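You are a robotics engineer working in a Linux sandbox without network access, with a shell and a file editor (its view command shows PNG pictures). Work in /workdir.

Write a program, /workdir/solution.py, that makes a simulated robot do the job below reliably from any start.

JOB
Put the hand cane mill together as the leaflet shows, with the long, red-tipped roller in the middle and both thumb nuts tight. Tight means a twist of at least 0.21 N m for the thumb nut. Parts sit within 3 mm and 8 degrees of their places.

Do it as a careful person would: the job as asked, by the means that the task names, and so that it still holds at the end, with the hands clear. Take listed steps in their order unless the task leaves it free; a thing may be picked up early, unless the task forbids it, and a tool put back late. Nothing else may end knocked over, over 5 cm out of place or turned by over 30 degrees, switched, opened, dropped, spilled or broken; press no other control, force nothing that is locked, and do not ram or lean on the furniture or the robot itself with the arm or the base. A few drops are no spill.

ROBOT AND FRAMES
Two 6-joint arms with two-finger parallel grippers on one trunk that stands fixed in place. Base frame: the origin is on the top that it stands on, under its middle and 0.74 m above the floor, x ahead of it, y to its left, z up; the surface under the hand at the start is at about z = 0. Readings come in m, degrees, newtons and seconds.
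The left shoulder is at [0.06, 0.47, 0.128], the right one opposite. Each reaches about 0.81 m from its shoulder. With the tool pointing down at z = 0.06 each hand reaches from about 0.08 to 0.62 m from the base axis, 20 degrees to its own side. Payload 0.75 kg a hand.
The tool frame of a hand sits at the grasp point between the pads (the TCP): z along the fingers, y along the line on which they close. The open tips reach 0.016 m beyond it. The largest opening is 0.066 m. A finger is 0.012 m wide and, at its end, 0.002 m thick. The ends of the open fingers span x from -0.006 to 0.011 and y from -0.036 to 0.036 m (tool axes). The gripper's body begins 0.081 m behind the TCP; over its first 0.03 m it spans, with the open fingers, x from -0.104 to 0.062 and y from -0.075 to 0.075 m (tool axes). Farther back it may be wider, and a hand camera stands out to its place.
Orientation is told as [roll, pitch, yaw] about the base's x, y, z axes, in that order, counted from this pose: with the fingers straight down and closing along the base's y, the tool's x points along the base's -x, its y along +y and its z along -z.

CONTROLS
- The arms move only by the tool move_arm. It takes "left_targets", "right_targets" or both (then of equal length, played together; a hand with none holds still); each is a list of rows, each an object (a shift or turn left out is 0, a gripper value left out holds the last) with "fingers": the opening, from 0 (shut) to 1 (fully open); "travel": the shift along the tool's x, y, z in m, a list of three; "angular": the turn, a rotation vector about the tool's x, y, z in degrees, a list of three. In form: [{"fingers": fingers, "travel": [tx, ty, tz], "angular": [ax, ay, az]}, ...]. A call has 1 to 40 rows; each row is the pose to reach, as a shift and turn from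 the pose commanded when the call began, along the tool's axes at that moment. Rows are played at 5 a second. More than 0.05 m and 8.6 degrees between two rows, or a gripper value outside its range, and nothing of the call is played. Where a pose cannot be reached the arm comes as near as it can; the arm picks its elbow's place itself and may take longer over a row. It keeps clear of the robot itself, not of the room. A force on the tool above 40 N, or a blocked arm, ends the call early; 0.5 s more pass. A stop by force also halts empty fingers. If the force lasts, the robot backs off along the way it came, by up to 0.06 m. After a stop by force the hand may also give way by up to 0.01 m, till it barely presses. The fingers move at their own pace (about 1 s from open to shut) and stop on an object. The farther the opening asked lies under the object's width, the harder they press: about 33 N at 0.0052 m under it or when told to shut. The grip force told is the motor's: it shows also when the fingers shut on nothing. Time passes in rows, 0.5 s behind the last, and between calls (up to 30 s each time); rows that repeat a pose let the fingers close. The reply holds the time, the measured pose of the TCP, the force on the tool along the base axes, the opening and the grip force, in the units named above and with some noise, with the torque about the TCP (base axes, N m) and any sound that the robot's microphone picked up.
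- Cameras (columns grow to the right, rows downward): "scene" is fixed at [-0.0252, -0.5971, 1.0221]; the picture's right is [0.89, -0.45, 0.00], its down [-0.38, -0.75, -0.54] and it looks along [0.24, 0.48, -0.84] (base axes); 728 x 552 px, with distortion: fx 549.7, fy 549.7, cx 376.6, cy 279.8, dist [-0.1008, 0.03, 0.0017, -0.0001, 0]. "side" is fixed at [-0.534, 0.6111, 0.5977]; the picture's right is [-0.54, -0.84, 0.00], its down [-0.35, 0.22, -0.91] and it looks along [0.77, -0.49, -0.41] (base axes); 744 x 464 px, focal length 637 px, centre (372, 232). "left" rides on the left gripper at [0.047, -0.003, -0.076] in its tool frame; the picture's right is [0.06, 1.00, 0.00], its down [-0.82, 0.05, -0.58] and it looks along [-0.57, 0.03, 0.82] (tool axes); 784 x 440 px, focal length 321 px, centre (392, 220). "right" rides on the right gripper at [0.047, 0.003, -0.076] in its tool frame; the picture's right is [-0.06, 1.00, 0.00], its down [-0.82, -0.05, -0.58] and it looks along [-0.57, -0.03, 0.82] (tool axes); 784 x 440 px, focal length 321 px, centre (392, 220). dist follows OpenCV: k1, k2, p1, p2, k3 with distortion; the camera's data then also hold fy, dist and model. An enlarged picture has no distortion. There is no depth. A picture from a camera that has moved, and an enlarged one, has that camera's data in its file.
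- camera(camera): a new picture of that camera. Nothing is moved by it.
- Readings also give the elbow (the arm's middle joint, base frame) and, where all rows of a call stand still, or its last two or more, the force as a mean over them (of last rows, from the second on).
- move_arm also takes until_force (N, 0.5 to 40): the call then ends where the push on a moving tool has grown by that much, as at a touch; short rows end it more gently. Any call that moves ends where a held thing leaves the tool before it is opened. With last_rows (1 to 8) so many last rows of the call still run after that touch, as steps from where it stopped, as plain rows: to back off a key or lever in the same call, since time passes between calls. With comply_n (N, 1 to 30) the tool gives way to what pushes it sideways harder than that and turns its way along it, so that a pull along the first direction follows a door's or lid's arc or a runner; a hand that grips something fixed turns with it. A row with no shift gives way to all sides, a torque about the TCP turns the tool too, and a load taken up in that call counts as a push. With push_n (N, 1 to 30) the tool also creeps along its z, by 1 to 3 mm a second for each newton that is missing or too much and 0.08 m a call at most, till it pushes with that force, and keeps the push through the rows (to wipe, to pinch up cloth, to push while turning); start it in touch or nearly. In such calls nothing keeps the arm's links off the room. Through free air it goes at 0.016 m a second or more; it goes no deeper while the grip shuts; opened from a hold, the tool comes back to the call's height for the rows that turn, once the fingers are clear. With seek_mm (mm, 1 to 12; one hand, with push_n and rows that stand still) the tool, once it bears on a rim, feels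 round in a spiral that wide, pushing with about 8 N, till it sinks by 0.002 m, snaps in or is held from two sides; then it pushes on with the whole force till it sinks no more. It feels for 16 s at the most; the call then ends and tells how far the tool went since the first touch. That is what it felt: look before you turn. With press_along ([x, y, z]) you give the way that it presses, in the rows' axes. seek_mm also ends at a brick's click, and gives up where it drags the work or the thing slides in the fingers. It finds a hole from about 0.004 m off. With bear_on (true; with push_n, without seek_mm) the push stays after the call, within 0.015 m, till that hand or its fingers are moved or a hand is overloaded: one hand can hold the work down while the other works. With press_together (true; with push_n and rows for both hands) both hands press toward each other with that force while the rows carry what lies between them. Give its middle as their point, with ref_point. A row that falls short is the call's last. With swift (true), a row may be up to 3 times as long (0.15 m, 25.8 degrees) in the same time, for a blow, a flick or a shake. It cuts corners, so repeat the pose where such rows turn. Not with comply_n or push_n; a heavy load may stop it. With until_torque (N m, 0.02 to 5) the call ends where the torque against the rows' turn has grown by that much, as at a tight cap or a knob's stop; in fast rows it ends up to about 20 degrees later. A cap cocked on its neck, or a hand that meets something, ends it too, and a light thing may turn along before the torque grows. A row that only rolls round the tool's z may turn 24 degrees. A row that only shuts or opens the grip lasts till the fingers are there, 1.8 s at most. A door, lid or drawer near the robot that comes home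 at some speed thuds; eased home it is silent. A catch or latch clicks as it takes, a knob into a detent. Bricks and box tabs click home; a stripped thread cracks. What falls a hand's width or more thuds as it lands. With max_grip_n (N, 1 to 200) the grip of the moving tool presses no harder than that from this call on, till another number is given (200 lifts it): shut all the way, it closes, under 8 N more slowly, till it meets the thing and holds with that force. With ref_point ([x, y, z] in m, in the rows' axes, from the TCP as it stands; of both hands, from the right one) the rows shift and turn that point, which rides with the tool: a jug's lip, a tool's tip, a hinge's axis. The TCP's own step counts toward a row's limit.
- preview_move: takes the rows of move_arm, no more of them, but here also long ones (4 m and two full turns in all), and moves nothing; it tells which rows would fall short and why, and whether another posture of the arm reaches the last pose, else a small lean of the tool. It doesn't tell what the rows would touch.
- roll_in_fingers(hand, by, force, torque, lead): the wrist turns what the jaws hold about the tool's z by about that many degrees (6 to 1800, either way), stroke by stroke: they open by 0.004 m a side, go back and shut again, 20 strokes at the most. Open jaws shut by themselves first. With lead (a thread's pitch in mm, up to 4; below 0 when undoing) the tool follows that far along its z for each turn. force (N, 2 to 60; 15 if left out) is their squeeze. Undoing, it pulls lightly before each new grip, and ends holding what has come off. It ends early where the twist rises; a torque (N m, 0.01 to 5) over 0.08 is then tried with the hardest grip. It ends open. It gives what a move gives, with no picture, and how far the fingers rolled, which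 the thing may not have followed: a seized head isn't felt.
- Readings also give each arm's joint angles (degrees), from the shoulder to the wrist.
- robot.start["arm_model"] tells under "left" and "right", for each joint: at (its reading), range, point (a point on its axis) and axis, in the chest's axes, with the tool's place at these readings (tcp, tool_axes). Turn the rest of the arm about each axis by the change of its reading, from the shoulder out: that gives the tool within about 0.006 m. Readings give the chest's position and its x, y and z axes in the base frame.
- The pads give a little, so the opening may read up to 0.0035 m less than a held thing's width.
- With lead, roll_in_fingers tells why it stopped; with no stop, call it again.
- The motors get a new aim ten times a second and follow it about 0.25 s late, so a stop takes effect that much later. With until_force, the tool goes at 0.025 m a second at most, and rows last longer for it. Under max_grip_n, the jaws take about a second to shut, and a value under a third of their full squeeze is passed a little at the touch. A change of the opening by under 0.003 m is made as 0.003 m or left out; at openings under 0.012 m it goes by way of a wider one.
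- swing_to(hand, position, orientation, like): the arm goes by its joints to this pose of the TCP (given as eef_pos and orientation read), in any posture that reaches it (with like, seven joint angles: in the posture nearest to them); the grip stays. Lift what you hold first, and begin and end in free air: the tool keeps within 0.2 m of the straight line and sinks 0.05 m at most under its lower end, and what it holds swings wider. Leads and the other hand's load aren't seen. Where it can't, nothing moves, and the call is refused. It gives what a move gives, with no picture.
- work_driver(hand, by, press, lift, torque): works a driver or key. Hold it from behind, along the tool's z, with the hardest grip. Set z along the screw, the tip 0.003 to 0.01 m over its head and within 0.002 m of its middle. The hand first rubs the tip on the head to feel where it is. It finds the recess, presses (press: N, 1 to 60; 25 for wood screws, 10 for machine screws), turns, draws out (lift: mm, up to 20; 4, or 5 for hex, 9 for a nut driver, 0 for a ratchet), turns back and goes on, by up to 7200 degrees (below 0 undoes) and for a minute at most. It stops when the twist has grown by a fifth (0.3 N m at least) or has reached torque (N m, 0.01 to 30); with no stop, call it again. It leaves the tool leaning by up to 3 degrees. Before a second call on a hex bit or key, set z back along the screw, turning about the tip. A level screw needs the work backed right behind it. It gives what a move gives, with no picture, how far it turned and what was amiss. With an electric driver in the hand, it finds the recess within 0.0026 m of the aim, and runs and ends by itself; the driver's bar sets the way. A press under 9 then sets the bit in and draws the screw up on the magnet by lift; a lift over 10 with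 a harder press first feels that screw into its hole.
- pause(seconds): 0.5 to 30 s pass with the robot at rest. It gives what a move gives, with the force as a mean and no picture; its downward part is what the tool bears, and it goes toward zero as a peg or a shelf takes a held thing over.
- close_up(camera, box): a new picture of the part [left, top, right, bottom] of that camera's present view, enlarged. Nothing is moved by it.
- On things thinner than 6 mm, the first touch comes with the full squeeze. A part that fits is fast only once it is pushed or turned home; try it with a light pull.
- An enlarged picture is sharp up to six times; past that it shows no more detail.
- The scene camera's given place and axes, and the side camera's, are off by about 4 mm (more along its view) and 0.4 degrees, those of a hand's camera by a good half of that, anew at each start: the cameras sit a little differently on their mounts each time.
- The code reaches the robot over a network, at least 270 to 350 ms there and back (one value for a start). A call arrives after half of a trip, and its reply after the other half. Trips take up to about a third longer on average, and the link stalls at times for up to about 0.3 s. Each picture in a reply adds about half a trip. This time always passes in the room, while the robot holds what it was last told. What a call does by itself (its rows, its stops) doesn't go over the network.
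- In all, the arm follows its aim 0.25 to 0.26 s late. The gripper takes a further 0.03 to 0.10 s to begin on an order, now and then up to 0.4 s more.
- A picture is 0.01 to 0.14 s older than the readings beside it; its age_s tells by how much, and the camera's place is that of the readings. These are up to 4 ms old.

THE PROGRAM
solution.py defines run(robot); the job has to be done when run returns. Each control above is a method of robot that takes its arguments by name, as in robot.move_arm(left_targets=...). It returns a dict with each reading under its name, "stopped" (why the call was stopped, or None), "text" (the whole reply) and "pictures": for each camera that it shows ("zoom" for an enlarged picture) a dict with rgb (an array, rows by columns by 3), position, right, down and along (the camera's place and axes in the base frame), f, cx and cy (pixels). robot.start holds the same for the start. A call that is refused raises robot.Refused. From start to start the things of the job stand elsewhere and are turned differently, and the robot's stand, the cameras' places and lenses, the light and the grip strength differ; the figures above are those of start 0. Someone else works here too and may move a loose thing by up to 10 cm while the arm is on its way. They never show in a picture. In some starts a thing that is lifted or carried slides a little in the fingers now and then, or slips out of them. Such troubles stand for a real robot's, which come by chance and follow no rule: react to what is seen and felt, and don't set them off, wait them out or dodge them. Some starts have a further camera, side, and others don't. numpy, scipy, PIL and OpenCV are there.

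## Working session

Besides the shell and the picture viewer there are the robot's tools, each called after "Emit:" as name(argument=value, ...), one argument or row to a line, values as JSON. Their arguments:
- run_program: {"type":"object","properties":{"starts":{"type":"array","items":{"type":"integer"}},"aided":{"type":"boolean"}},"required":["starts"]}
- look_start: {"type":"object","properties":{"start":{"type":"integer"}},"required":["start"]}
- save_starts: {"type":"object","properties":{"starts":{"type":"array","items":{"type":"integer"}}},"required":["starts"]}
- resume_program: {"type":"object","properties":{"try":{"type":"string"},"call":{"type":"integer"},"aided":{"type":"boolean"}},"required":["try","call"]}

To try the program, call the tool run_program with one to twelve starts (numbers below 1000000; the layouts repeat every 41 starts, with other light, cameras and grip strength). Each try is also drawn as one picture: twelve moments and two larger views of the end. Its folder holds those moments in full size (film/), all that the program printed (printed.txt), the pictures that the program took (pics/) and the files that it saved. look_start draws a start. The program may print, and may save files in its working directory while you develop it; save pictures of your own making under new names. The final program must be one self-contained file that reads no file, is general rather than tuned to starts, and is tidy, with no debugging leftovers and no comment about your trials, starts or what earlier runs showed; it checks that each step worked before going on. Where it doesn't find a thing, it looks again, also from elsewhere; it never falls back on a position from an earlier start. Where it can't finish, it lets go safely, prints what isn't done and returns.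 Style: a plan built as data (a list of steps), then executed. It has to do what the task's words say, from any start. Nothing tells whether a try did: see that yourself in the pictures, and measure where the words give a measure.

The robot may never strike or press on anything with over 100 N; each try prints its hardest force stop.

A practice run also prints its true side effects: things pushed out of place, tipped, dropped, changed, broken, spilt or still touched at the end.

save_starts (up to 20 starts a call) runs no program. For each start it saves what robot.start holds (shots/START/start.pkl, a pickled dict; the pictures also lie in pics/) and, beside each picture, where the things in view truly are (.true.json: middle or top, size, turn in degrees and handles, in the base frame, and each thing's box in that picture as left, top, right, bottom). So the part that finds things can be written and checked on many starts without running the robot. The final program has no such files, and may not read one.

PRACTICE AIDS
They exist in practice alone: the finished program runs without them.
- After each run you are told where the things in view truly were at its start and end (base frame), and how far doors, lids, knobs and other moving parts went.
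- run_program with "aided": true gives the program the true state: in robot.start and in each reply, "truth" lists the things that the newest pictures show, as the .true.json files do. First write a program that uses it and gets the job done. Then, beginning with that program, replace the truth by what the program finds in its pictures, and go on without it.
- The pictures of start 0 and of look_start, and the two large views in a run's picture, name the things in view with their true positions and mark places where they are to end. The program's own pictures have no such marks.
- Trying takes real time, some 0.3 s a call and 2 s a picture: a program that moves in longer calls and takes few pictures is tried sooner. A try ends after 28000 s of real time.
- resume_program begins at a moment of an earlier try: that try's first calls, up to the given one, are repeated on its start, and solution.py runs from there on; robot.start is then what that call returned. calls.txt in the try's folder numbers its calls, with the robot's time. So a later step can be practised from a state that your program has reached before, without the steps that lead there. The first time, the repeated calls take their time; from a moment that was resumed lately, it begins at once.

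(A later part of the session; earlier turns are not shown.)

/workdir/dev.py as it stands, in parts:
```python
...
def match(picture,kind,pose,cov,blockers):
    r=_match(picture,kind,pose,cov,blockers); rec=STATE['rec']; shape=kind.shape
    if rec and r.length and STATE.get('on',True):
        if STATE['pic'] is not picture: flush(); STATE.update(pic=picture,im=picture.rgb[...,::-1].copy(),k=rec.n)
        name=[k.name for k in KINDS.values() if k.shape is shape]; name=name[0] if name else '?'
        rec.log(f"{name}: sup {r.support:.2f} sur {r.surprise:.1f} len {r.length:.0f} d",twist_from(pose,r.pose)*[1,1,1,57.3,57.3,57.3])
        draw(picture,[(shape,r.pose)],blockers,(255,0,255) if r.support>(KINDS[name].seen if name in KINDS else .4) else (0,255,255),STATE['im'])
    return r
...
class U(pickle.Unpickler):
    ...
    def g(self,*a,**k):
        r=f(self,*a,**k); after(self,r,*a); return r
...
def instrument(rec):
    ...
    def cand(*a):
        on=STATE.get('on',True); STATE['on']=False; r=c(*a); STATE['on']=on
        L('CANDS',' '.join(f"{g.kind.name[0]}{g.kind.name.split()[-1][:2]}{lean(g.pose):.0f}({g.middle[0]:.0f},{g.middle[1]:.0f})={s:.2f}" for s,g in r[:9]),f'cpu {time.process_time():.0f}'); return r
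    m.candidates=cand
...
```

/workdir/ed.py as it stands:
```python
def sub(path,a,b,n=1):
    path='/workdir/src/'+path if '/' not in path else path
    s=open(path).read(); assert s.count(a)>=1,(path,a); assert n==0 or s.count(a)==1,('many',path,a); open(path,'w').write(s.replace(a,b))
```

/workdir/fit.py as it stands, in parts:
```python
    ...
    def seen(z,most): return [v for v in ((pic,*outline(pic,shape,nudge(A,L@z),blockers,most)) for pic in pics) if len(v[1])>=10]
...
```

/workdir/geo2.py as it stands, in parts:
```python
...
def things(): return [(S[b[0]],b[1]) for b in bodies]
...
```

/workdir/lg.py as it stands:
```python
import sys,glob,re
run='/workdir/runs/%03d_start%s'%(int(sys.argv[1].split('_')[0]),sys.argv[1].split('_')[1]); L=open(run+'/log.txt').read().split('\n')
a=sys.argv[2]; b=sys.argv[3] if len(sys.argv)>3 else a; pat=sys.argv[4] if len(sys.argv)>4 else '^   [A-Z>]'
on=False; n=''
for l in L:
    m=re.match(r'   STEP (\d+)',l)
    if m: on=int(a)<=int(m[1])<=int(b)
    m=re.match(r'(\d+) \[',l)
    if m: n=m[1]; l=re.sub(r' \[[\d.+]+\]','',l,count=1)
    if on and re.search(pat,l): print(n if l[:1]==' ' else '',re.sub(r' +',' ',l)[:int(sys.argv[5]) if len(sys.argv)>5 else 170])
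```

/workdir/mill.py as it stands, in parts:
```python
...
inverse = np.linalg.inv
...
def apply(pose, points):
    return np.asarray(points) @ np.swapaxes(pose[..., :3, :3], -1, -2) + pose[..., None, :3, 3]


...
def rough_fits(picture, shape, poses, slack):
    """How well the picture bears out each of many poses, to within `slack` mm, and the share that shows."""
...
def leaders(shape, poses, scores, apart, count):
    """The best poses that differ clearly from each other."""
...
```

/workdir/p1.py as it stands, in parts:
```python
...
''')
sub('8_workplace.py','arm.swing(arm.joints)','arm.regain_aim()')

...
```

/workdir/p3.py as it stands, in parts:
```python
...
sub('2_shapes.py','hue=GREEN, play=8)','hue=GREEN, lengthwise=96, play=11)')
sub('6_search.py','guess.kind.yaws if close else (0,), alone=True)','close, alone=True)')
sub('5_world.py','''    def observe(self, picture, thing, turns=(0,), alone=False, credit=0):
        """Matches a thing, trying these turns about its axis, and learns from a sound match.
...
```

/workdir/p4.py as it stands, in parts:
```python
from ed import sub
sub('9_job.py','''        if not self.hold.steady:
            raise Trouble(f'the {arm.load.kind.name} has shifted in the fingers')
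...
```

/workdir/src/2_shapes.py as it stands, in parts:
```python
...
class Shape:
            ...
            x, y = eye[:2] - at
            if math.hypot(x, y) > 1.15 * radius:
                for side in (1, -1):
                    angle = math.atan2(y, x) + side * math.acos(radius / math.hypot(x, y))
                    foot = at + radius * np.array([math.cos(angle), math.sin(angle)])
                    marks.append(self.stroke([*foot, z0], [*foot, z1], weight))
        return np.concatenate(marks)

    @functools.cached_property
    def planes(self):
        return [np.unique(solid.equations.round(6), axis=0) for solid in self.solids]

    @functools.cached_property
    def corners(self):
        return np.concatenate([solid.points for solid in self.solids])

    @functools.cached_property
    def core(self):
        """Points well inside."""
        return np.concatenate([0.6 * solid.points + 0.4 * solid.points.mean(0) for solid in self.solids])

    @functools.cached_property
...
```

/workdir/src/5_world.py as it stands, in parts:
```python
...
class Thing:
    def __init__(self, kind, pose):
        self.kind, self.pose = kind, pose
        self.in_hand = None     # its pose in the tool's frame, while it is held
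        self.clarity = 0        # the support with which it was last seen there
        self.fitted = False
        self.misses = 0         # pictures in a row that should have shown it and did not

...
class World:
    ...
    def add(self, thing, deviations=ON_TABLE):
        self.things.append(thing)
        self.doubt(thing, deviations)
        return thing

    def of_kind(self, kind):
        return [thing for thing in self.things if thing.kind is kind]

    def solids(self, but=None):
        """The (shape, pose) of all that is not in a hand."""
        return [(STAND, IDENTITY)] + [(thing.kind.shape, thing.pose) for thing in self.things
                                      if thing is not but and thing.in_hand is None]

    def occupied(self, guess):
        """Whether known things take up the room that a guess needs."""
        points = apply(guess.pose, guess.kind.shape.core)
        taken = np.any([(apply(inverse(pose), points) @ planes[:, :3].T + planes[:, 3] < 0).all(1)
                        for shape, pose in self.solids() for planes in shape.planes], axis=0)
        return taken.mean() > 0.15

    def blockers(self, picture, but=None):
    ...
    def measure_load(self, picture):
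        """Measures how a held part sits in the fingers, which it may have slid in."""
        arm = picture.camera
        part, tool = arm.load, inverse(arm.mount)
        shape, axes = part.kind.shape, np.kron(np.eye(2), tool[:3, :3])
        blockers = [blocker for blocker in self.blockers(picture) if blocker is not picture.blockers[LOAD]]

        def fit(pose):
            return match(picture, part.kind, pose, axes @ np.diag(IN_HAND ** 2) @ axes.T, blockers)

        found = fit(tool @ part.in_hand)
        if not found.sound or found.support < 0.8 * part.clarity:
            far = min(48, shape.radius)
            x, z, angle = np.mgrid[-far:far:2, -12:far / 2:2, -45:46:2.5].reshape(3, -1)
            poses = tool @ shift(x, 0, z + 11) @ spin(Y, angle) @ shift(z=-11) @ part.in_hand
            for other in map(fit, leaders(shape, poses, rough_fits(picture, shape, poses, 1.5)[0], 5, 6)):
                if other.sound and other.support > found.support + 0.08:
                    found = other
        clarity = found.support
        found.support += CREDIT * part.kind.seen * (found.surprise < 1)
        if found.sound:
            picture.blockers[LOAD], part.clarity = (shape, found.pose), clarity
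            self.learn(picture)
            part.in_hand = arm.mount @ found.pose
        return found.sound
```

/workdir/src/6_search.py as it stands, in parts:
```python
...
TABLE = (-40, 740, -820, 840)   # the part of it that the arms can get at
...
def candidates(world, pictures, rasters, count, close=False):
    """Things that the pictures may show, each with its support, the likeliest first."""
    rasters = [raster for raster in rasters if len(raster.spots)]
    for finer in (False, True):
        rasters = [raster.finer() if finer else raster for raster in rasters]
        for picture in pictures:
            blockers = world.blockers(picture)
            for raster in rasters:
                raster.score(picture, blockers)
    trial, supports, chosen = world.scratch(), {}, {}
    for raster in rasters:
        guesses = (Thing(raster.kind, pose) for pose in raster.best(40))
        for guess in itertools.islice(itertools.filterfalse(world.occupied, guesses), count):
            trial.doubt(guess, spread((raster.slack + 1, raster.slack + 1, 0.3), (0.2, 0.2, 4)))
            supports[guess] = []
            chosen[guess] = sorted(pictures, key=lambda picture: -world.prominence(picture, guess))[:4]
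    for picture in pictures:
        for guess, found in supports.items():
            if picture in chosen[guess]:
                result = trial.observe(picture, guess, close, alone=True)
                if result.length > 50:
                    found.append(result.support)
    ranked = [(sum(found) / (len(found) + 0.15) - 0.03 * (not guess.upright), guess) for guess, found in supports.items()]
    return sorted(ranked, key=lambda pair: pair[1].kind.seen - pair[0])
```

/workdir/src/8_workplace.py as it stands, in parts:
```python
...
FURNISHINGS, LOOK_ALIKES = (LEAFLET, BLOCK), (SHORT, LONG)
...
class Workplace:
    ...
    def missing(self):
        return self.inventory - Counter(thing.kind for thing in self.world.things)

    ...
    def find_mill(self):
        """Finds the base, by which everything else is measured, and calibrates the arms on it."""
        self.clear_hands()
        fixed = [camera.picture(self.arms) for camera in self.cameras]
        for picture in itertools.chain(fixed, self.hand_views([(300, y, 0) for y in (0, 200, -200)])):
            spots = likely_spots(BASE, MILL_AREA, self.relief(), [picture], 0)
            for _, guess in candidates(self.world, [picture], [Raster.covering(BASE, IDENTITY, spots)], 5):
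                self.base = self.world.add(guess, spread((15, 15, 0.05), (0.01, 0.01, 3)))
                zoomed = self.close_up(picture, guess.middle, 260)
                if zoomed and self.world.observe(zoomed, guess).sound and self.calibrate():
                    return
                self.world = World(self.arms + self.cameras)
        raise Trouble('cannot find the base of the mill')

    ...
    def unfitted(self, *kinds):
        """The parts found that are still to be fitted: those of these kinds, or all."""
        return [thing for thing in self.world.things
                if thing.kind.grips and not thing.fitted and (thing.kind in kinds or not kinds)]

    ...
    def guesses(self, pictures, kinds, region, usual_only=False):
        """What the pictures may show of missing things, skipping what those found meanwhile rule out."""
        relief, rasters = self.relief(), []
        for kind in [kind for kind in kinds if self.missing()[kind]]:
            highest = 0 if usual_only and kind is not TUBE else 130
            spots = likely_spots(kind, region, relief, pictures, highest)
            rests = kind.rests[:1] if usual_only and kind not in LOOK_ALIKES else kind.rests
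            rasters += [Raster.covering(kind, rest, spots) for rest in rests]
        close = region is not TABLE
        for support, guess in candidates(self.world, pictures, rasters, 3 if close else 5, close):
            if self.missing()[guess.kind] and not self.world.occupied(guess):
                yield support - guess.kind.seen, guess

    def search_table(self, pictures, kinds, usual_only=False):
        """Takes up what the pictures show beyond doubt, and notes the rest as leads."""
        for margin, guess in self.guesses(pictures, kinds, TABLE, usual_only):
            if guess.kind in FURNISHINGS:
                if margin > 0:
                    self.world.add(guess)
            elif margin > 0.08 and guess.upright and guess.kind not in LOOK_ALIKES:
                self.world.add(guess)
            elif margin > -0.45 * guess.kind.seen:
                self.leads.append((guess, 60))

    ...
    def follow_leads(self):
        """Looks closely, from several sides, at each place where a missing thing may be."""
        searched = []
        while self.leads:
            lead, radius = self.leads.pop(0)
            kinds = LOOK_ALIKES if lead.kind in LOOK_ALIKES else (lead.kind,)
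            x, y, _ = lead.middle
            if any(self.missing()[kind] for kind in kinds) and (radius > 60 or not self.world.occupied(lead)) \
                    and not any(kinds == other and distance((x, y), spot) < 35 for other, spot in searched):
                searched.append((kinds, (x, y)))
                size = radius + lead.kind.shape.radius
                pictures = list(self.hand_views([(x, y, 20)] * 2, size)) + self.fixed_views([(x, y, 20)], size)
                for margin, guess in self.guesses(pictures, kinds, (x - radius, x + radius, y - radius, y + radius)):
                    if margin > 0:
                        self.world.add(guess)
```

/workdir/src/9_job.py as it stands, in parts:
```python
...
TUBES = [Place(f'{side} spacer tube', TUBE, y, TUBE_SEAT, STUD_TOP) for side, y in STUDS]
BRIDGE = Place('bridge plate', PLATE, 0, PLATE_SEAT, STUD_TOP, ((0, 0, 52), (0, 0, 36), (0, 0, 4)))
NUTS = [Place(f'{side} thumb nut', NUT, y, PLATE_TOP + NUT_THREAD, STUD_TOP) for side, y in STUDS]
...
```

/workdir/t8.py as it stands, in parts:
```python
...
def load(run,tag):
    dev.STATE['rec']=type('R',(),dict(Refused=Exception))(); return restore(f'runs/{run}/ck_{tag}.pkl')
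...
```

```bash
cd /workdir && python3 lg.py 44_23 3 3 '^(   (CHOOSE|>|WEAVE|LOAD|SEATED|long)|Trying)' 130 | head -70; python3 lg.py 44_25 3 3 '^(   (CHOOSE|>|WEAVE|LOAD|SEATED)|Trying)' 130 | head -40
```

```text
146  CHOOSE long roller [246. 405. 0.] 0/41 left angle 14 w 14 tilt 14
150  long roller: sup 0.23 sur 1.5 len 1380 d [ 0.75 -0.95 -3.09 0.04 0.3 -0.14]
150  long roller: sup 0.23 sur 1.7 len 1381 d [ 0.78 -0.85 -3.3 0.05 0.81 -0.53]
150  long roller: sup 0.23 sur 1.8 len 1402 d [ 0.67 -0.94 -3.41 0.15 -0.81 0.74]
150  long roller: sup 0.22 sur 1.8 len 1313 d [ 0.61 -0.98 -3.18 0.13 -1.77 1.5 ]
150  long roller: sup 0.23 sur 1.6 len 1371 d [ 0.78 -1.02 -2.81 -0.07 1.99 -1.6 ]
155  long roller: sup 0.26 sur 1.4 len 1838 d [-0.9 0.21 -1.7 0.3 -1.51 1.55]
155  long roller: sup 0.17 sur 3.5 len 964 d [-1.81 1.09 3.03 -0.98 1.44 -6.19]
155  long roller: sup 0.22 sur 2.7 len 1739 d [-0.05 -0.34 -1.58 -7.91 -0.54 0.33]
155  long roller: sup 0.24 sur 1.7 len 1796 d [-1.52 1.14 0.19 -0.87 -1.33 0.87]
155  long roller: sup 0.24 sur 1.0 len 1780 d [-0.38 0.8 -1.83 -1.26 -0.97 1.12]
155  long roller: sup 0.17 sur 1.4 len 1444 d [-0.98 0.24 0.2 -2.73 0. 0.61]
155  long roller: sup 0.11 sur 2.4 len 836 d [-0.33 -0.24 1.04 -0.17 -2.21 5.69]
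155  LOAD False [-0.17 0.29 0.71 0.17 0.08 -0.02] gap 13.4
157  long roller: sup 0.32 sur 1.2 len 1776 d [-0.56 -0.66 1.85 -0.25 -1.55 1.71]
157  LOAD True [0.39 1.19 2.43 0.27 0.46 2.27] gap 13.4
161  long roller: sup 0.18 sur 1.8 len 1442 d [-1.1 3.27 -2.71 -0.15 0.09 0.83]
161  long roller: sup 0.20 sur 1.3 len 1438 d [ 0.44 1.36 -0.78 -0.91 -0.04 1.88]
161  long roller: sup 0.22 sur 2.9 len 1774 d [-0.44 5.32 -6.74 -0.56 0.42 -0.75]
161  long roller: sup 0.18 sur 3.9 len 888 d [ 1.53 -5.74 3.48 0.85 -1.96 6.48]
161  long roller: sup 0.20 sur 2.0 len 1497 d [ 0.37 -3.38 3.49 -0.36 -0.34 2.22]
161  long roller: sup 0.19 sur 2.2 len 1417 d [ 0.41 3.68 -4.09 -1.03 0.29 1.61]
161  long roller: sup 0.32 sur 4.5 len 1601 d [-1.63 -7.96 8.32 -3.84 -0.73 -0.65]
161  LOAD True [ 0.42 1.47 22.42 1.78 0.5 2.34] gap 13.4
164  long roller: sup 0.35 sur 2.2 len 1574 d [ 1.61 -2.43 -2.93 1.34 0.6 0.3 ]
164  LOAD True [ 0.25 0.92 22.44 0.31 0.2 2.12] gap 13.4
172  long roller: sup 0.27 sur 0.8 len 1155 d [-1.14 0.62 0.95 0.04 0.26 -0.07]
172  long roller: sup 0.24 sur 0.9 len 1144 d [-1.13 0.65 0.99 0.04 -0.07 0.22]
172  long roller: sup 0.23 sur 0.9 len 1144 d [-1.14 0.62 0.92 0.04 -0.83 0.84]
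172  long roller: sup 0.22 sur 0.7 len 1101 d [-1.19 0.63 0.95 0. -0.62 0.58]
172  long roller: sup 0.23 sur 0.9 len 1141 d [-1.16 0.64 0.93 0.02 1.17 -0.88]
172  CHOOSE long roller [199. -1. -0.] 0/-45 right angle 7 w 14 tilt 7
178  long roller: sup 0.24 sur 0.9 len 1272 d [ 0.31 -0.64 -0.27 0.15 0.48 -0.57]
178  long roller: sup 0.22 sur 2.1 len 1282 d [ 0.37 -0.61 -0.23 -0.02 -3.85 4.09]
178  long roller: sup 0.19 sur 0.8 len 1284 d [ 0.27 -0.63 -0.35 0.01 -1.21 1.35]
178  long roller: sup 0.20 sur 1.3 len 1290 d [ 0.4 -0.64 -0.27 -0.11 0.8 -1.1 ]
178  long roller: sup 0.22 sur 0.8 len 1280 d [ 0.36 -0.63 -0.21 0.06 0.55 -0.67]
183  long roller: sup 0.20 sur 3.3 len 1676 d [ 0.8 -3.2 7.45 -2.2 -2.24 3.74]
183  long roller: sup 0.20 sur 2.4 len 1648 d [ 0.96 -0.02 2.37 -4.24 -2.11 3.7 ]
183  long roller: sup 0.20 sur 1.0 len 1928 d [ 0.24 -0.09 -1.41 -0.45 1.48 -1.4 ]
183  long roller: sup 0.22 sur 1.6 len 1787 d [ 0.33 2.34 -1.33 -2.85 1.62 -1.31]
183  long roller: sup 0.21 sur 2.1 len 1655 d [ 0.6 -3.59 0.7 -1.91 -1.99 3.39]
183  long roller: sup 0.20 sur 2.2 len 1703 d [ 0.82 0.09 4.38 -4.14 0.6 0.29]
183  long roller: sup 0.21 sur 1.9 len 1925 d [ 0.3 -1.97 4.64 -0.41 1.52 -1.47]
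183  LOAD False [-0.16 -0. 0.61 0.1 -0.1 0.09] gap 13.4
185  long roller: sup 0.25 sur 1.0 len 1692 d [ 0.73 0.56 0.95 -0.2 -0.8 1.69]
185  long roller: sup 0.24 sur 1.3 len 1736 d [ 0.63 1.94 -1.37 -2.22 0.29 0.45]
185  long roller: sup 0.25 sur 1.2 len 1706 d [ 0.62 0.09 -1.85 -0.28 -0.88 1.79]
185  long roller: sup 0.25 sur 2.7 len 1747 d [ 0.65 -3.34 6.76 -0.44 -0.98 1.88]
185  long roller: sup 0.23 sur 1.3 len 1708 d [ 0.61 -2.29 1.34 -0.09 -0.82 1.71]
185  long roller: sup 0.24 sur 2.5 len 1702 d [ 0.84 4.64 -1.37 -4.96 -0.26 1.36]
185  long roller: sup 0.24 sur 1.7 len 1689 d [ 0.8 1.58 2.82 -2.45 -0.39 1.32]
185  LOAD False [-0.16 -0. 0.61 0.1 -0.1 0.09] gap 13.4
187  long roller: sup 0.19 sur 4.0 len 1628 d [ 0.9 -4. 9.28 -2.56 -2.86 4.62]
187  long roller: sup 0.22 sur 0.8 len 1945 d [ 0.08 -0.46 1.7 0.64 0.84 -0.9 ]
187  long roller: sup 0.22 sur 2.7 len 1713 d [ 0.66 -2.42 6.23 -1.62 -2.08 3.39]
187  long roller: sup 0.29 sur 3.1 len 1556 d [ 0.43 -4.65 6.17 -3.63 2.47 -2.17]
187  long roller: sup 0.22 sur 3.8 len 1589 d [-0.11 -5.6 7.86 -2.75 3.36 -3.92]
187  long roller: sup 0.30 sur 3.5 len 1520 d [-1.04 -5.66 7.21 -2.79 -1.95 2.24]
187  long roller: sup 0.20 sur 2.9 len 1609 d [ 0.74 -2.89 5.28 -3.99 -2.29 3.71]
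187  LOAD False [-0.16 -0. 0.61 0.1 -0.1 0.09] gap 13.4
197  long roller: sup 0.22 sur 0.8 len 1222 d [ 0.39 -1.04 -0.8 0.03 0.82 -0.96]
197  long roller: sup 0.20 sur 1.5 len 1235 d [ 0.4 -1.09 -0.85 0. -2.69 2.75]
197  long roller: sup 0.18 sur 0.7 len 1231 d [ 0.42 -1.05 -0.83 0.01 -0.62 0.59]
197  long roller: sup 0.19 sur 0.8 len 1229 d [ 0.51 -1.07 -0.85 -0. 1.17 -1.28]
197  long roller: sup 0.18 sur 0.6 len 1222 d [ 0.32 -1. -0.83 0.05 0.44 -0.55]
256  CHOOSE long roller [ 53. 212. -0.] 0/30 left angle 29 w 14 tilt 29
261  long roller: sup 0.58 sur 0.8 len 1329 d [-0.46 0.07 -0.03 -0.16 0.52 -0.3 ]
261  long roller: sup 0.58 sur 3.4 len 1329 d [-0.5 0.1 -0.06 0.12 -9.07 4.39]
261  long roller: sup 0.44 sur 2.5 len 1325 d [-0.5 0.16 -0.2 0.05 -6.2 2.97]
190  CHOOSE long roller [339. 119. 24.] 90/-79 left angle 90 w 48 tilt 3
199  LOAD True [ 0.84 -1.61 0.71 -0.04 0.15 -0.18] gap 46.2
201  LOAD True [ 0.64 -1.45 -0.71 -0.73 -0.65 -0.17] gap 46.2
204  LOAD True [ 0.82 -1.6 0.65 -0.2 0.14 -0.19] gap 46.2
265  CHOOSE long roller [207. 209. 24.] 90/150 left angle 39 w 48 tilt 51
274  LOAD True [ 0.98 0.31 0.54 0.51 0.15 -0.92] gap 47.1
276  LOAD True [ 0.8 0.5 -0.65 -0.3 -0.7 -0.71] gap 47.1
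281  LOAD True [ 0.62 0.81 -0.16 -0.8 -1.24 -1.03] gap 46.8
283  LOAD True [ 0.56 0.96 -0.15 -0.72 -1.32 -1.26] gap 46.8
292  LOAD True [ 0.16 1.34 -0.64 -3.31 -3.89 -2.11] gap 46.8
295  SEATED [-0. 0.3 -0.1] 0/-29
```

```bash
cd /workdir && python3 lg.py 44_23 1 3 '^(   (CHOOSE|>|ADD|CANDS|FORGET|SEATED)|Trying)' 260 | head -70; cat runs/044_start23/printed.txt | head; python3 - <<'EOF'
import json,glob
for f in glob.glob('/workdir/shots/23/pics/*scene.true.json'):
    d=json.load(open(f)); 
    for t in (d if isinstance(d,list) else d.get('things',d)):
        if 'roller' in str(t.get('name')): print(t)
EOF
```

```text
91  CANDS dbl0(399,269)=0.73 dbl0(396,370)=0.58 dbl0(401,189)=0.55 dbl0(396,350)=0.55 lle1(640,-36)=0.57 lle1(640,-34)=0.57 lle0(641,-32)=0.57 dbl0(262,-775)=0.42 lle0(640,66)=0.29 cpu 15
91  ADD draining block [399. 269. 20.] 0/-89
91  ADD leaflet [640. -36. 132.] 1/-92
91  CANDS bpl0(475,-102)=0.75 bpl0(476,-101)=0.75 bbu0(498,234)=0.63 ccr0(319,-446)=0.63 bbu0(497,235)=0.63 bbu0(85,71)=0.63 ccr0(318,-425)=0.57 bbu0(391,-8)=0.56 bbu0(391,-9)=0.56 cpu 27
91  ADD bridge plate [ 475. -102. 6.] 0/-93
91  ADD bronze bush [498. 234. 9.] 0/-0
91  ADD crank [ 319. -446. 36.] 0/85
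91  ADD bronze bush [85. 71. 9.] 0/6
91  ADD bronze bush [391. -8. 9.] 0/6
91  ADD spacer tube [401. 179. 61.] 0/0
91  ADD spacer tube [402. 129. 61.] 0/0
91  CANDS tnu0(182,-341)=0.66 tnu0(161,39)=0.63 sro0(562,429)=0.45 sro0(245,406)=0.45 tnu0(180,-342)=0.50 sro0(560,426)=0.44 sro0(245,402)=0.42 lro0(53,212)=0.41 sro0(53,211)=0.40 cpu 58
91  ADD thumb nut [ 182. -341. 8.] 0/9
91  ADD thumb nut [161. 39. 8.] 0/-1
102  CANDS gge0(192,-215)=0.68 gge0(192,-213)=0.68 gge0(191,-214)=0.68 gge180(190,-210)=0.28 gge90(241,-162)=0.19 gge90(241,-169)=0.15 gge90(220,-216)=0.09 gge180(179,-260)=0.07 gge180(217,-246)=0.04 cpu 64
102  ADD gear [ 192. -215. 11.] 0/-7
113  CANDS gge0(416,-406)=0.69 gge0(416,-405)=0.69 gge0(417,-407)=0.68 gge180(417,-416)=0.26 gge180(415,-393)=0.19 gge90(399,-411)=0.11 gge90(397,-405)=0.10 gge180(403,-438)=0.09 gge90(380,-419)=0.08 cpu 72
113  ADD gear [ 416. -406. 11.] 0/-6
124  CANDS gge0(321,-321)=0.69 gge0(322,-321)=0.69 gge0(322,-322)=0.69 gge180(320,-318)=0.26 gge90(349,-330)=0.16 gge90(286,-328)=0.15 gge180(315,-372)=0.10 gge180(321,-365)=0.09 gge90(351,-345)=0.07 cpu 79
124  ADD gear [ 321. -321. 11.] 0/8
135  CANDS sro0(561,429)=0.51 sro0(554,444)=0.31 lro0(561,429)=0.27 lro0(544,427)=0.22 lro0(553,445)=0.18 sro0(546,423)=0.13 sro90(583,417)=0.08 sro90(571,425)=0.07 lro90(587,419)=0.06 cpu 88
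135  ADD short roller [561. 429. 63.] 0/-12
135  ADD short roller [554. 444. 63.] 0/-24
146  CANDS lro0(246,405)=0.36 lro0(244,388)=0.24 lro0(276,394)=0.09 lro90(241,381)=0.08 lro90(265,441)=0.07 lro90(260,446)=0.06 cpu 92
146  ADD long roller [246. 405. 74.] 0/41
146  CANDS cpu 92
146  CHOOSE long roller [246. 405. 0.] 0/41 left angle 14 w 14 tilt 14
172  CHOOSE long roller [199. -1. -0.] 0/-45 right angle 7 w 14 tilt 7
197  FORGET long roller [199. -2. 0.]
212  CANDS lro0(199,-3)=0.30 lro0(201,19)=0.15 lro0(236,12)=0.14 lro90(228,15)=0.13 lro90(225,26)=0.11 lro90(232,40)=0.08 cpu 102
245  CANDS lro0(53,212)=0.48 lro0(199,-3)=0.33 lro90(561,-126)=0.25 lro90(466,-19)=0.23 lro90(466,-40)=0.20 lro90(459,-130)=0.20 lro0(370,164)=0.19 lro90(402,381)=0.18 lro0(221,-45)=0.17 cpu 114
256  CANDS lro0(53,212)=0.65 lro0(74,219)=0.15 lro0(25,203)=0.09 lro90(49,219)=0.09 lro90(56,201)=0.06 lro90(80,268)=0.05 cpu 118
256  ADD long roller [ 53. 212. 74.] 0/30
256  CHOOSE long roller [ 53. 212. -0.] 0/30 left angle 29 w 14 tilt 29
284  SEATED [-0.1 -0.1 -0.2] 0/106
Trying to fit the right bush: the bronze bush is not where it was
DONE
947 calls cpu 176 MB 334
{'name': 'short roller', 'centre': [0.247, 0.404, 0.064], 'size': [0.048, 0.048, 0.128], 'yaw': 41.0, 'tilt': 0, 'foot_top_z': [0.0, 0.129], 'box': [281, 406, 309, 443]}
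{'name': 'long roller', 'centre': [0.054, 0.21, 0.075], 'size': [0.048, 0.048, 0.15], 'yaw': -30.0, 'tilt': 0, 'foot_top_z': [0.0, 0.15], 'box': [419, 375, 446, 417]}
{'name': 'short roller', 'centre': [0.563, 0.426, 0.064], 'size': [0.048, 0.048, 0.128], 'yaw': -132.0, 'tilt': 0, 'foot_top_z': [0.0, 0.129], 'box': [152, 331, 184, 370]}
```

```bash
cd /workdir && sed -n '1,100p' src/2_shapes.py && cat > adds.py <<'EOF'
import sys,glob,re,json,numpy as np
rows=[]
for run in sorted(sum((glob.glob(f'/workdir/runs/{a}_start*') for a in sys.argv[1:]),[])):
    s=int(run.split('start')[1])%41; truth=[]
    for f in glob.glob(f'/workdir/shots/{s}/pics/*.true.json'):
        d=json.load(open(f)); truth+=(d if isinstance(d,list) else d.get('things',d))
    step=0; c=''; n=0
    for l in open(run+'/log.txt'):
        if l.startswith('   STEP'): step=int(l.split()[1])
        if l[0].isdigit(): n=l.split()[0]
        if 'CANDS' in l: c=l
        m=re.match(r'   ADD (.*) \[(.*)\] (\d+)',l)
        if m and step:
            p=np.array(list(map(float,m[2].split()))); name=m[1]
            cs=[(float(x[4]),x) for x in re.findall(r'(\w{3})(\d+)\((-?\d+),(-?\d+)\)=(-?[\d.]+)',c) if x[0]==name[0]+name.split()[-1][:2] and abs(float(x[2])-p[0])<2 and abs(float(x[3])-p[1])<2]
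            d=min([np.hypot(*(np.array(t['centre'][:2])*1000-p[:2])) for t in truth if t['name']==name],default=999)
            rows.append((name,max(cs)[0] if cs else -1,round(d),run.split('/')[-1],step,n,m[3]))
for name in sorted({r[0] for r in rows}):
    rs=sorted(r for r in rows if r[0]==name and r[1]>0)
    print(name,len(rs),'median',rs[len(rs)//2][1] if rs else '', 'lowest:',[(r[1],r[2],r[3][1:3]+'_'+r[3][9:],r[4],r[6]) for r in rs[:9]])
EOF
python3 adds.py 039 041 044
```

```text
# ---------------------------------------------------------------- shapes

EDGE_STEP = 0.75


def circle(radius, count, at=(0, 0), phase=0):
    angle = np.radians(phase + np.arange(count) * 360 / count)
    return np.c_[np.cos(angle), np.sin(angle)] * np.reshape(radius, (-1, 1)) + at


def rectangle(x0, x1, y0, y1):
    return np.array([[x0, y0], [x1, y0], [x1, y1], [x0, y1]], float)


class Shape:
    """The edges that a thing shows in pictures, and the convex solids that it fills."""

    def __init__(self):
        self.marks = np.zeros((0, 7))   # point, direction and weight of each bit of edge
        self.grain = np.zeros((0, 7))   # the same of a texture, whose edges have no exact place
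        self.walls = []                 # upright cylinders, whose outline depends on the view
        self.solids = []

    def line(self, a, b, weight=1):
        self.marks = np.r_[self.marks, self.stroke(a, b, weight)]
        return self

    @staticmethod
    def stroke(a, b, weight):
        along = np.subtract(b, a)
        length = np.linalg.norm(along)
        count = max(1, round(length / EDGE_STEP))
        points = a + np.outer((np.arange(count) + 0.5) / count, along)
        return np.c_[points, np.tile([*along / length, weight], (count, 1))]

    def loop(self, corners, z, weight=1):
        for a, b in zip(corners, np.roll(corners, -1, 0)):
            self.line([*a, z], [*b, z], weight)
        return self

    def ring(self, radius, z, at=(0, 0), weight=1):
        return self.loop(circle(radius, round(2 * np.pi * radius / EDGE_STEP), at), z, weight)

    def hull(self, points):
        self.solids.append(ConvexHull(points))
        return self

    def prism(self, corners, z0, z1):
        return self.hull([[*corner, z] for corner in corners for z in (z0, z1)])

    def drum(self, radius, z0, z1, at=(0, 0), weight=1):
        if weight:
            self.walls.append((np.array(at), radius, z0, z1, weight))
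        return self.prism(circle(radius, 16, at), z0, z1)

    def edges(self, eye):
        marks = [self.marks]
        for at, radius, z0, z1, weight in self.walls:
            x, y = eye[:2] - at
            if math.hypot(x, y) > 1.15 * radius:
                for side in (1, -1):
                    angle = math.atan2(y, x) + side * math.acos(radius / math.hypot(x, y))
                    foot = at + radius * np.array([math.cos(angle), math.sin(angle)])
                    marks.append(self.stroke([*foot, z0], [*foot, z1], weight))
        return np.concatenate(marks)

    def planes(self):
        return [np.unique(solid.equations.round(6), axis=0) for solid in self.solids]

    def corners(self):
        return np.concatenate([solid.points for solid in self.solids])

    def core(self):
        """Points well inside."""
        return np.concatenate([0.6 * solid.points + 0.4 * solid.points.mean(0) for solid in self.solids])

    def middle(self):
        return (self.corners.min(0) + self.corners.max(0)) / 2

    def radius(self):
        return distance(self.corners, self.middle).max()

    @functools.cache
    def skin(self, spacing):
        """Points all over the surface."""
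        points = []
        for solid in self.solids:
            for a, b, c in solid.points[solid.simplices]:
                count = int(2 * max(distance(a, b), distance(a, c)) / spacing) + 2
                u, v = np.mgrid[0:1:count * 1j, 0:1:count * 1j].reshape(2, -1, 1)
                points.append((a + u * (b - a) + v * (c - a))[(u + v)[:, 0] < 1.001])
        points = np.concatenate(points)
        chosen = np.unique(np.round(points / spacing), axis=0, return_index=True)[1]
        return np.r_[self.corners, points[chosen]]

bridge plate 20 median 0.76 lowest: [(0.56, 4, '41_2', 1, '0'), (0.66, 1, '41_10', 1, '0'), (0.67, 1, '44_17', 1, '0'), (0.71, 7, '44_25', 1, '0'), (0.72, 2, '44_11', 1, '0'), (0.72, 4, '41_8', 1, '0'), (0.75, 2, '41_18', 1, '0'), (0.75, 2, '44_23', 1, '0'), (0.75, 8, '41_24', 1, '0')]
bronze bush 57 median 0.62 lowest: [(0.47, 1, '41_6', 1, '180'), (0.47, 38, '41_2', 15, '69'), (0.52, 5, '41_2', 1, '69'), (0.53, 2, '41_10', 1, '0'), (0.53, 11, '44_25', 1, '0'), (0.53, 11, '44_25', 1, '0'), (0.55, 1, '41_13', 1, '0'), (0.55, 234, '41_6', 15, '69'), (0.56, 3, '44_23', 1, '0')]
crank 20 median 0.67 lowest: [(0.59, 2, '44_19', 1, '0'), (0.61, 2, '41_13', 1, '0'), (0.61, 2, '44_26', 1, '0'), (0.62, 3, '41_8', 1, '0'), (0.63, 2, '44_23', 1, '0'), (0.64, 7, '44_16', 1, '0'), (0.65, 4, '41_14', 1, '0'), (0.65, 6, '44_20', 1, '0'), (0.65, 8, '41_24', 1, '0')]
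draining block 20 median 0.71 lowest: [(0.57, 2, '41_13', 1, '0'), (0.64, 4, '41_18', 1, '0'), (0.65, 2, '41_8', 1, '0'), (0.67, 3, '44_11', 1, '0'), (0.68, 0, '44_16', 1, '0'), (0.69, 1, '44_17', 1, '0'), (0.69, 3, '44_19', 1, '0'), (0.69, 4, '41_10', 1, '0'), (0.7, 9, '44_25', 1, '0')]
gear 41 median 0.66 lowest: [(0.53, 2, '44_26', 1, '0'), (0.54, 2, '44_26', 1, '0'), (0.54, 2, '44_3', 1, '0'), (0.54, 4, '44_25', 1, '0'), (0.54, 4, '44_25', 1, '0'), (0.55, 1, '44_3', 1, '0'), (0.55, 2, '41_13', 1, '0'), (0.56, 3, '41_13', 1, '0'), (0.57, 1, '41_4', 1, '0')]
leaflet 20 median 0.56 lowest: [(0.5, 999, '41_18', 1, '1'), (0.52, 999, '41_10', 1, '0'), (0.52, 999, '44_11', 1, '0'), (0.53, 999, '41_12', 1, '0'), (0.53, 999, '44_3', 1, '0'), (0.54, 999, '41_6', 1, '1'), (0.55, 999, '41_24', 1, '0'), (0.55, 999, '44_22', 1, '0'), (0.55, 999, '44_25', 1, '0')]
long roller 26 median 0.55 lowest: [(0.35, 203, '41_14', 1, '0'), (0.36, 274, '44_23', 1, '0'), (0.42, 5, '41_2', 3, '90'), (0.42, 8, '44_25', 1, '90'), (0.45, 5, '41_2', 1, '90'), (0.47, 2, '44_3', 1, '0'), (0.49, 168, '44_25', 3, '90'), (0.5, 3, '41_4', 1, '0'), (0.51, 446, '44_22', 3, '90')]
short roller 44 median 0.52 lowest: [(0.31, 17, '41_10', 1, '0'), (0.31, 20, '44_23', 1, '0'), (0.35, 24, '41_14', 1, '0'), (0.37, 2, '41_13', 1, '90'), (0.44, 1, '41_6', 1, '90'), (0.45, 5, '41_2', 1, '0'), (0.45, 110, '44_26', 5, '90'), (0.46, 1, '44_17', 1, '0'), (0.46, 3, '41_8', 1, '0')]
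spacer tube 25 median 0.56 lowest: [(0.46, 1, '41_10', 1, '0'), (0.5, 2, '44_26', 1, '0'), (0.51, 3, '41_13', 1, '0'), (0.51, 4, '41_18', 1, '0'), (0.52, 2, '41_4', 1, '0'), (0.52, 3, '41_13', 1, '0'), (0.53, 3, '44_3', 1, '0'), (0.53, 5, '41_2', 1, '0'), (0.53, 6, '41_14', 1, '0')]
thumb nut 44 median 0.66 lowest: [(0.57, 0, '41_10', 1, '0'), (0.57, 4, '44_25', 1, '0'), (0.58, 4, '41_14', 1, '0'), (0.58, 4, '44_22', 1, '0'), (0.59, 4, '41_14', 1, '0'), (0.6, 2, '41_10', 1, '0'), (0.6, 2, '41_13', 1, '0'), (0.6, 5, '41_2', 1, '0'), (0.61, 2, '44_26', 1, '0')]
```

```bash
cd /workdir && python3 - <<'EOF'
from ed import sub
sub('2_shapes.py','''    @functools.cached_property
    def core(self):
        """Points well inside."""
        return np.concatenate([0.6 * solid.points + 0.4 * solid.points.mean(0) for solid in self.solids])
''','''    @functools.cached_property
    def core(self):
        """Points well inside, and the volume that each stands for."""
        return (np.concatenate([0.6 * solid.points + 0.4 * solid.points.mean(0) for solid in self.solids]),
                [solid.volume / solid.npoints for solid in self.solids for _ in solid.points])
''')
sub('5_world.py','''        points = apply(guess.pose, guess.kind.shape.core)
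        taken = np.any([(apply(inverse(pose), points) @ planes[:, :3].T + planes[:, 3] < 0).all(1)
                        for shape, pose in self.solids() for planes in shape.planes], axis=0)
        return taken.mean() > 0.15
''','''        points, volumes = guess.kind.shape.core
        taken = np.any([(apply(inverse(pose) @ guess.pose, points) @ planes[:, :3].T + planes[:, 3] < 0).all(1)
                        for shape, pose in self.solids() for planes in shape.planes], axis=0)
        return np.average(taken, weights=volumes) > 0.15
''')
sub('5_world.py','''        self.clarity = 0        # the support with which it was last seen there
''','''        self.clarity = 0        # the support with which it was found, or the best since it was taken up
''')
sub('5_world.py','''        if not found.sound or found.support < 0.8 * part.clarity:
''','''        slid = not found.sound or found.surprise > 1.5
        if slid or found.support < 0.88 * part.clarity:
''')
sub('5_world.py','''            for other in map(fit, leaders(shape, poses, rough_fits(picture, shape, poses, 1.5)[0], 5, 6)):
                if other.sound and other.support > found.support + 0.08:
                    found = other
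        clarity = found.support
''','''            others = map(fit, leaders(shape, poses, rough_fits(picture, shape, poses, 1.5)[0], 5, 6))
            bar = found.support + (0.04 if slid and found.sound else 0.08)
            found = max((other for other in others if other.sound and other.support > bar),
                        key=lambda other: other.support, default=found)
        clarity = max(found.support, part.clarity)
''')
sub('6_search.py','''    """Things that the pictures may show, each with its support, the likeliest first."""''','''    """Things that the pictures may show, the likeliest first."""''')
sub('6_search.py','''    ranked = [(sum(found) / (len(found) + 0.15) - 0.03 * (not guess.upright), guess) for guess, found in supports.items()]
    return sorted(ranked, key=lambda pair: pair[1].kind.seen - pair[0])
''','''    for guess, found in supports.items():
        guess.clarity = sum(found) / (len(found) + 0.15) - 0.03 * (not guess.upright)
    return sorted(supports, key=lambda guess: guess.kind.seen - guess.clarity)
''')
sub('8_workplace.py','''            for _, guess in candidates(self.world, [picture]''','''            for guess in candidates(self.world, [picture]''')
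sub('8_workplace.py','''        """What the pictures may show of missing things, skipping what those found meanwhile rule out."""
        relief, rasters = self.relief(), []
        for kind in [kind for kind in kinds if self.missing()[kind]]:
''','''        """What the pictures may show of these kinds, skipping what the things found meanwhile rule out."""
        relief, rasters = self.relief(), []
        for kind in kinds:
''')
sub('8_workplace.py','''        for support, guess in candidates(self.world, pictures, rasters, 3 if close else 5, close):
            if self.missing()[guess.kind] and not self.world.occupied(guess):
                yield support - guess.kind.seen, guess
''','''        found = candidates(self.world, pictures, rasters, 3 if close else 5, close)
        return itertools.filterfalse(self.world.occupied, found)
''')
sub('8_workplace.py','''        for margin, guess in self.guesses(pictures, kinds, TABLE, usual_only):
            if guess.kind in FURNISHINGS:
''','''        for guess in self.guesses(pictures, [kind for kind in kinds if self.missing()[kind]], TABLE, usual_only):
            margin = guess.clarity - guess.kind.seen
            if not self.missing()[guess.kind]:
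                continue
            if guess.kind in FURNISHINGS:
''')
sub('8_workplace.py','''                for margin, guess in self.guesses(pictures, kinds, (x - radius, x + radius, y - radius, y + radius)):
                    if margin > 0:
                        self.world.add(guess)
''','''                for guess in self.guesses(pictures, kinds, (x - radius, x + radius, y - radius, y + radius)):
                    if guess.clarity > guess.kind.seen:
                        self.world.add(guess)
                self.drop_surplus(kinds)

    def drop_surplus(self, kinds):
        """Where more of a kind have been found than there are, gives up those least clearly seen."""
        for kind in kinds:
            while len(self.world.of_kind(kind)) > self.inventory[kind]:
                self.world.things.remove(min(self.unfitted(kind), key=lambda part: part.clarity))
''')
sub('9_job.py','''((0, 0, 52), (0, 0, 36), (0, 0, 4)))''','''((0, 0, 52), (0, 0, 36), (0, 0, 4)), slack=1)''')
s=open('dev.py').read()
s=s.replace('''={s:.2f}" for s,g in r[:9])''','''={g.clarity:.2f}" for g in r[:9])''')
open('dev.py','w').write(s)
EOF
grep -n "candidates\|\.core\|clarity" src/*.py dry.py | cut -c1-170; cat dry.py
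```

```text
src/3_vision.py:87:        clarity = (inner >= across[:, :-2]) * (inner > across[:, 2:]) * strength / (strength + 2 * self.noise)
src/3_vision.py:88:        row, best = np.arange(len(pixels)), np.argmax(clarity * np.exp(-0.5 * (steps[1:-1] / reach) ** 2), 1)
src/3_vision.py:90:        return steps[best + 1] + 0.25 * np.clip((a - c) / np.minimum(a - 2 * b + c, -1e-6), -1, 1), clarity[row, best]
src/3_vision.py:173:            offsets, clarity = Edges(self.picture).snap(pixels, normals, reach)
src/3_vision.py:174:            found = self.weights * clarity * np.clip(1 - (offsets / reach / 2) ** 2, 0, 1) ** 2
src/5_world.py:12:        self.clarity = 0        # the support with which it was found, or the best since it was taken up
src/5_world.py:67:        points, volumes = guess.kind.shape.core
src/5_world.py:139:        if slid or found.support < 0.88 * part.clarity:
src/5_world.py:147:        clarity = max(found.support, part.clarity)
src/5_world.py:150:            picture.blockers[LOAD], part.clarity = (shape, found.pose), clarity
src/6_search.py:83:def candidates(world, pictures, rasters, count, close=False):
src/6_search.py:106:        guess.clarity = sum(found) / (len(found) + 0.15) - 0.03 * (not guess.upright)
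src/6_search.py:107:    return sorted(supports, key=lambda guess: guess.kind.seen - guess.clarity)
src/8_workplace.py:105:            for guess in candidates(self.world, [picture], [Raster.covering(BASE, IDENTITY, spots)], 5):
src/8_workplace.py:174:        found = candidates(self.world, pictures, rasters, 3 if close else 5, close)
src/8_workplace.py:180:            margin = guess.clarity - guess.kind.seen
src/8_workplace.py:209:                    if guess.clarity > guess.kind.seen:
src/8_workplace.py:217:                self.world.things.remove(min(self.unfitted(kind), key=lambda part: part.clarity))
src/9_job.py:180:        arm.load, part.in_hand, part.clarity = part, in_hand, 0
import sys,time
from mock import *
import mill as m
B={}
for ks,b in (((0,1,3,8,17,19,23),(300,-50)),((2,9),(300,150)),((4,10,18,21,25),(300,-150)),((5,7,11,14,24,27),(300,50)),((6,15,28,29),(300,0)),((12,26),(250,0)),((13,),(200,-50)),((16,),(200,-150)),((20,),(250,-50)),((22,),(250,-100))):
    for k in ks: B[k]=b
import json; LF={**json.load(open('/workdir/tmp/l1.json')),**json.load(open('/workdir/tmp/l2.json'))}
class R: support=.7; sound=True
m.World.observe=lambda *a,**k:R; m.World.learn=lambda *a,**k:None; m.World.measure_load=lambda *a:True
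m.Camera.picture=lambda *a:None; m.Workplace.close_up=lambda *a:None
LOG=[]
_c=Job.choose
def choose(s,*p):
    r=_c(s,*p); s.robot.width=r[2].width; LOG.append(f"{'' if p[1] else '*'+r[0].kind.name[-4:]}{r[1].name[0]}{180-lean(r[2].pose):.0f}"); return r
Job.choose=choose
Mock.pause=lambda s,seconds:s.reply()
def roll(s,gap,deg,**k):
    s.send([s.aim@spin(Z,a) for a in np.linspace(0,deg,int(abs(deg)/8)+2)[1:]][:20]) if abs(deg)<20 else None
    return None if 'until_torque' in k else .5 if gap==0 else 0
Arm.roll=roll
def dry(n,verbose=False,mirror=False):
    st,th=shots(n); rb=Mock(st); job=Job(rb,PLAN); rb.width=20
    m.print=lambda *a,**k:LOG.append('['+str(a[0])[10:]+']')
    if n==21: th=th+[dict(name='thumb nut',centre=[.2,-.45,.009],yaw=0,tilt=0)]
    seed_truth(job,th,B[n]); t0=time.time(); out=[]; m.ATTEMPTS=2
    l=LF[str(n)]; job.world.of_kind(LEAFLET)[0].pose=shift(l[0],l[1])@spin(Z,l[2]); job.inventory=Counter(t.kind for t in job.world.things)
    for a in job.arms: a.joints=PARKED; a.regain_aim()
    for step in PLAN[2:]:
        LOG.clear(); ok=job.attempt(step); out.append('>'.join(LOG))
        if not ok:
            out.append('FAILED'); k=step.place.kind; P=job.loose(k); it=Itinerary(k,job.goal(step.place),job.arms,job.relief(),all(p.upright for p in P))
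            for p in P: c=it.costs(table_site(k,p.pose))[0]; out.append(f"\n   at {p.pose[:3,3]} {heading(p.pose):.0f} start {c.min(1)} direct {it.direct.min(1)} relays {len(it.relays[0])} {np.isfinite(it.relays[2]).sum()}")
            break
    print(n,B[n],len(th),' '.join(filter(None,out)),'t',round(rb.t),'calls',rb.calls,'cpu',round(time.time()-t0),flush=True)
    return job
if __name__=='__main__':
    for n in sys.argv[1:]: dry(int(n))
```

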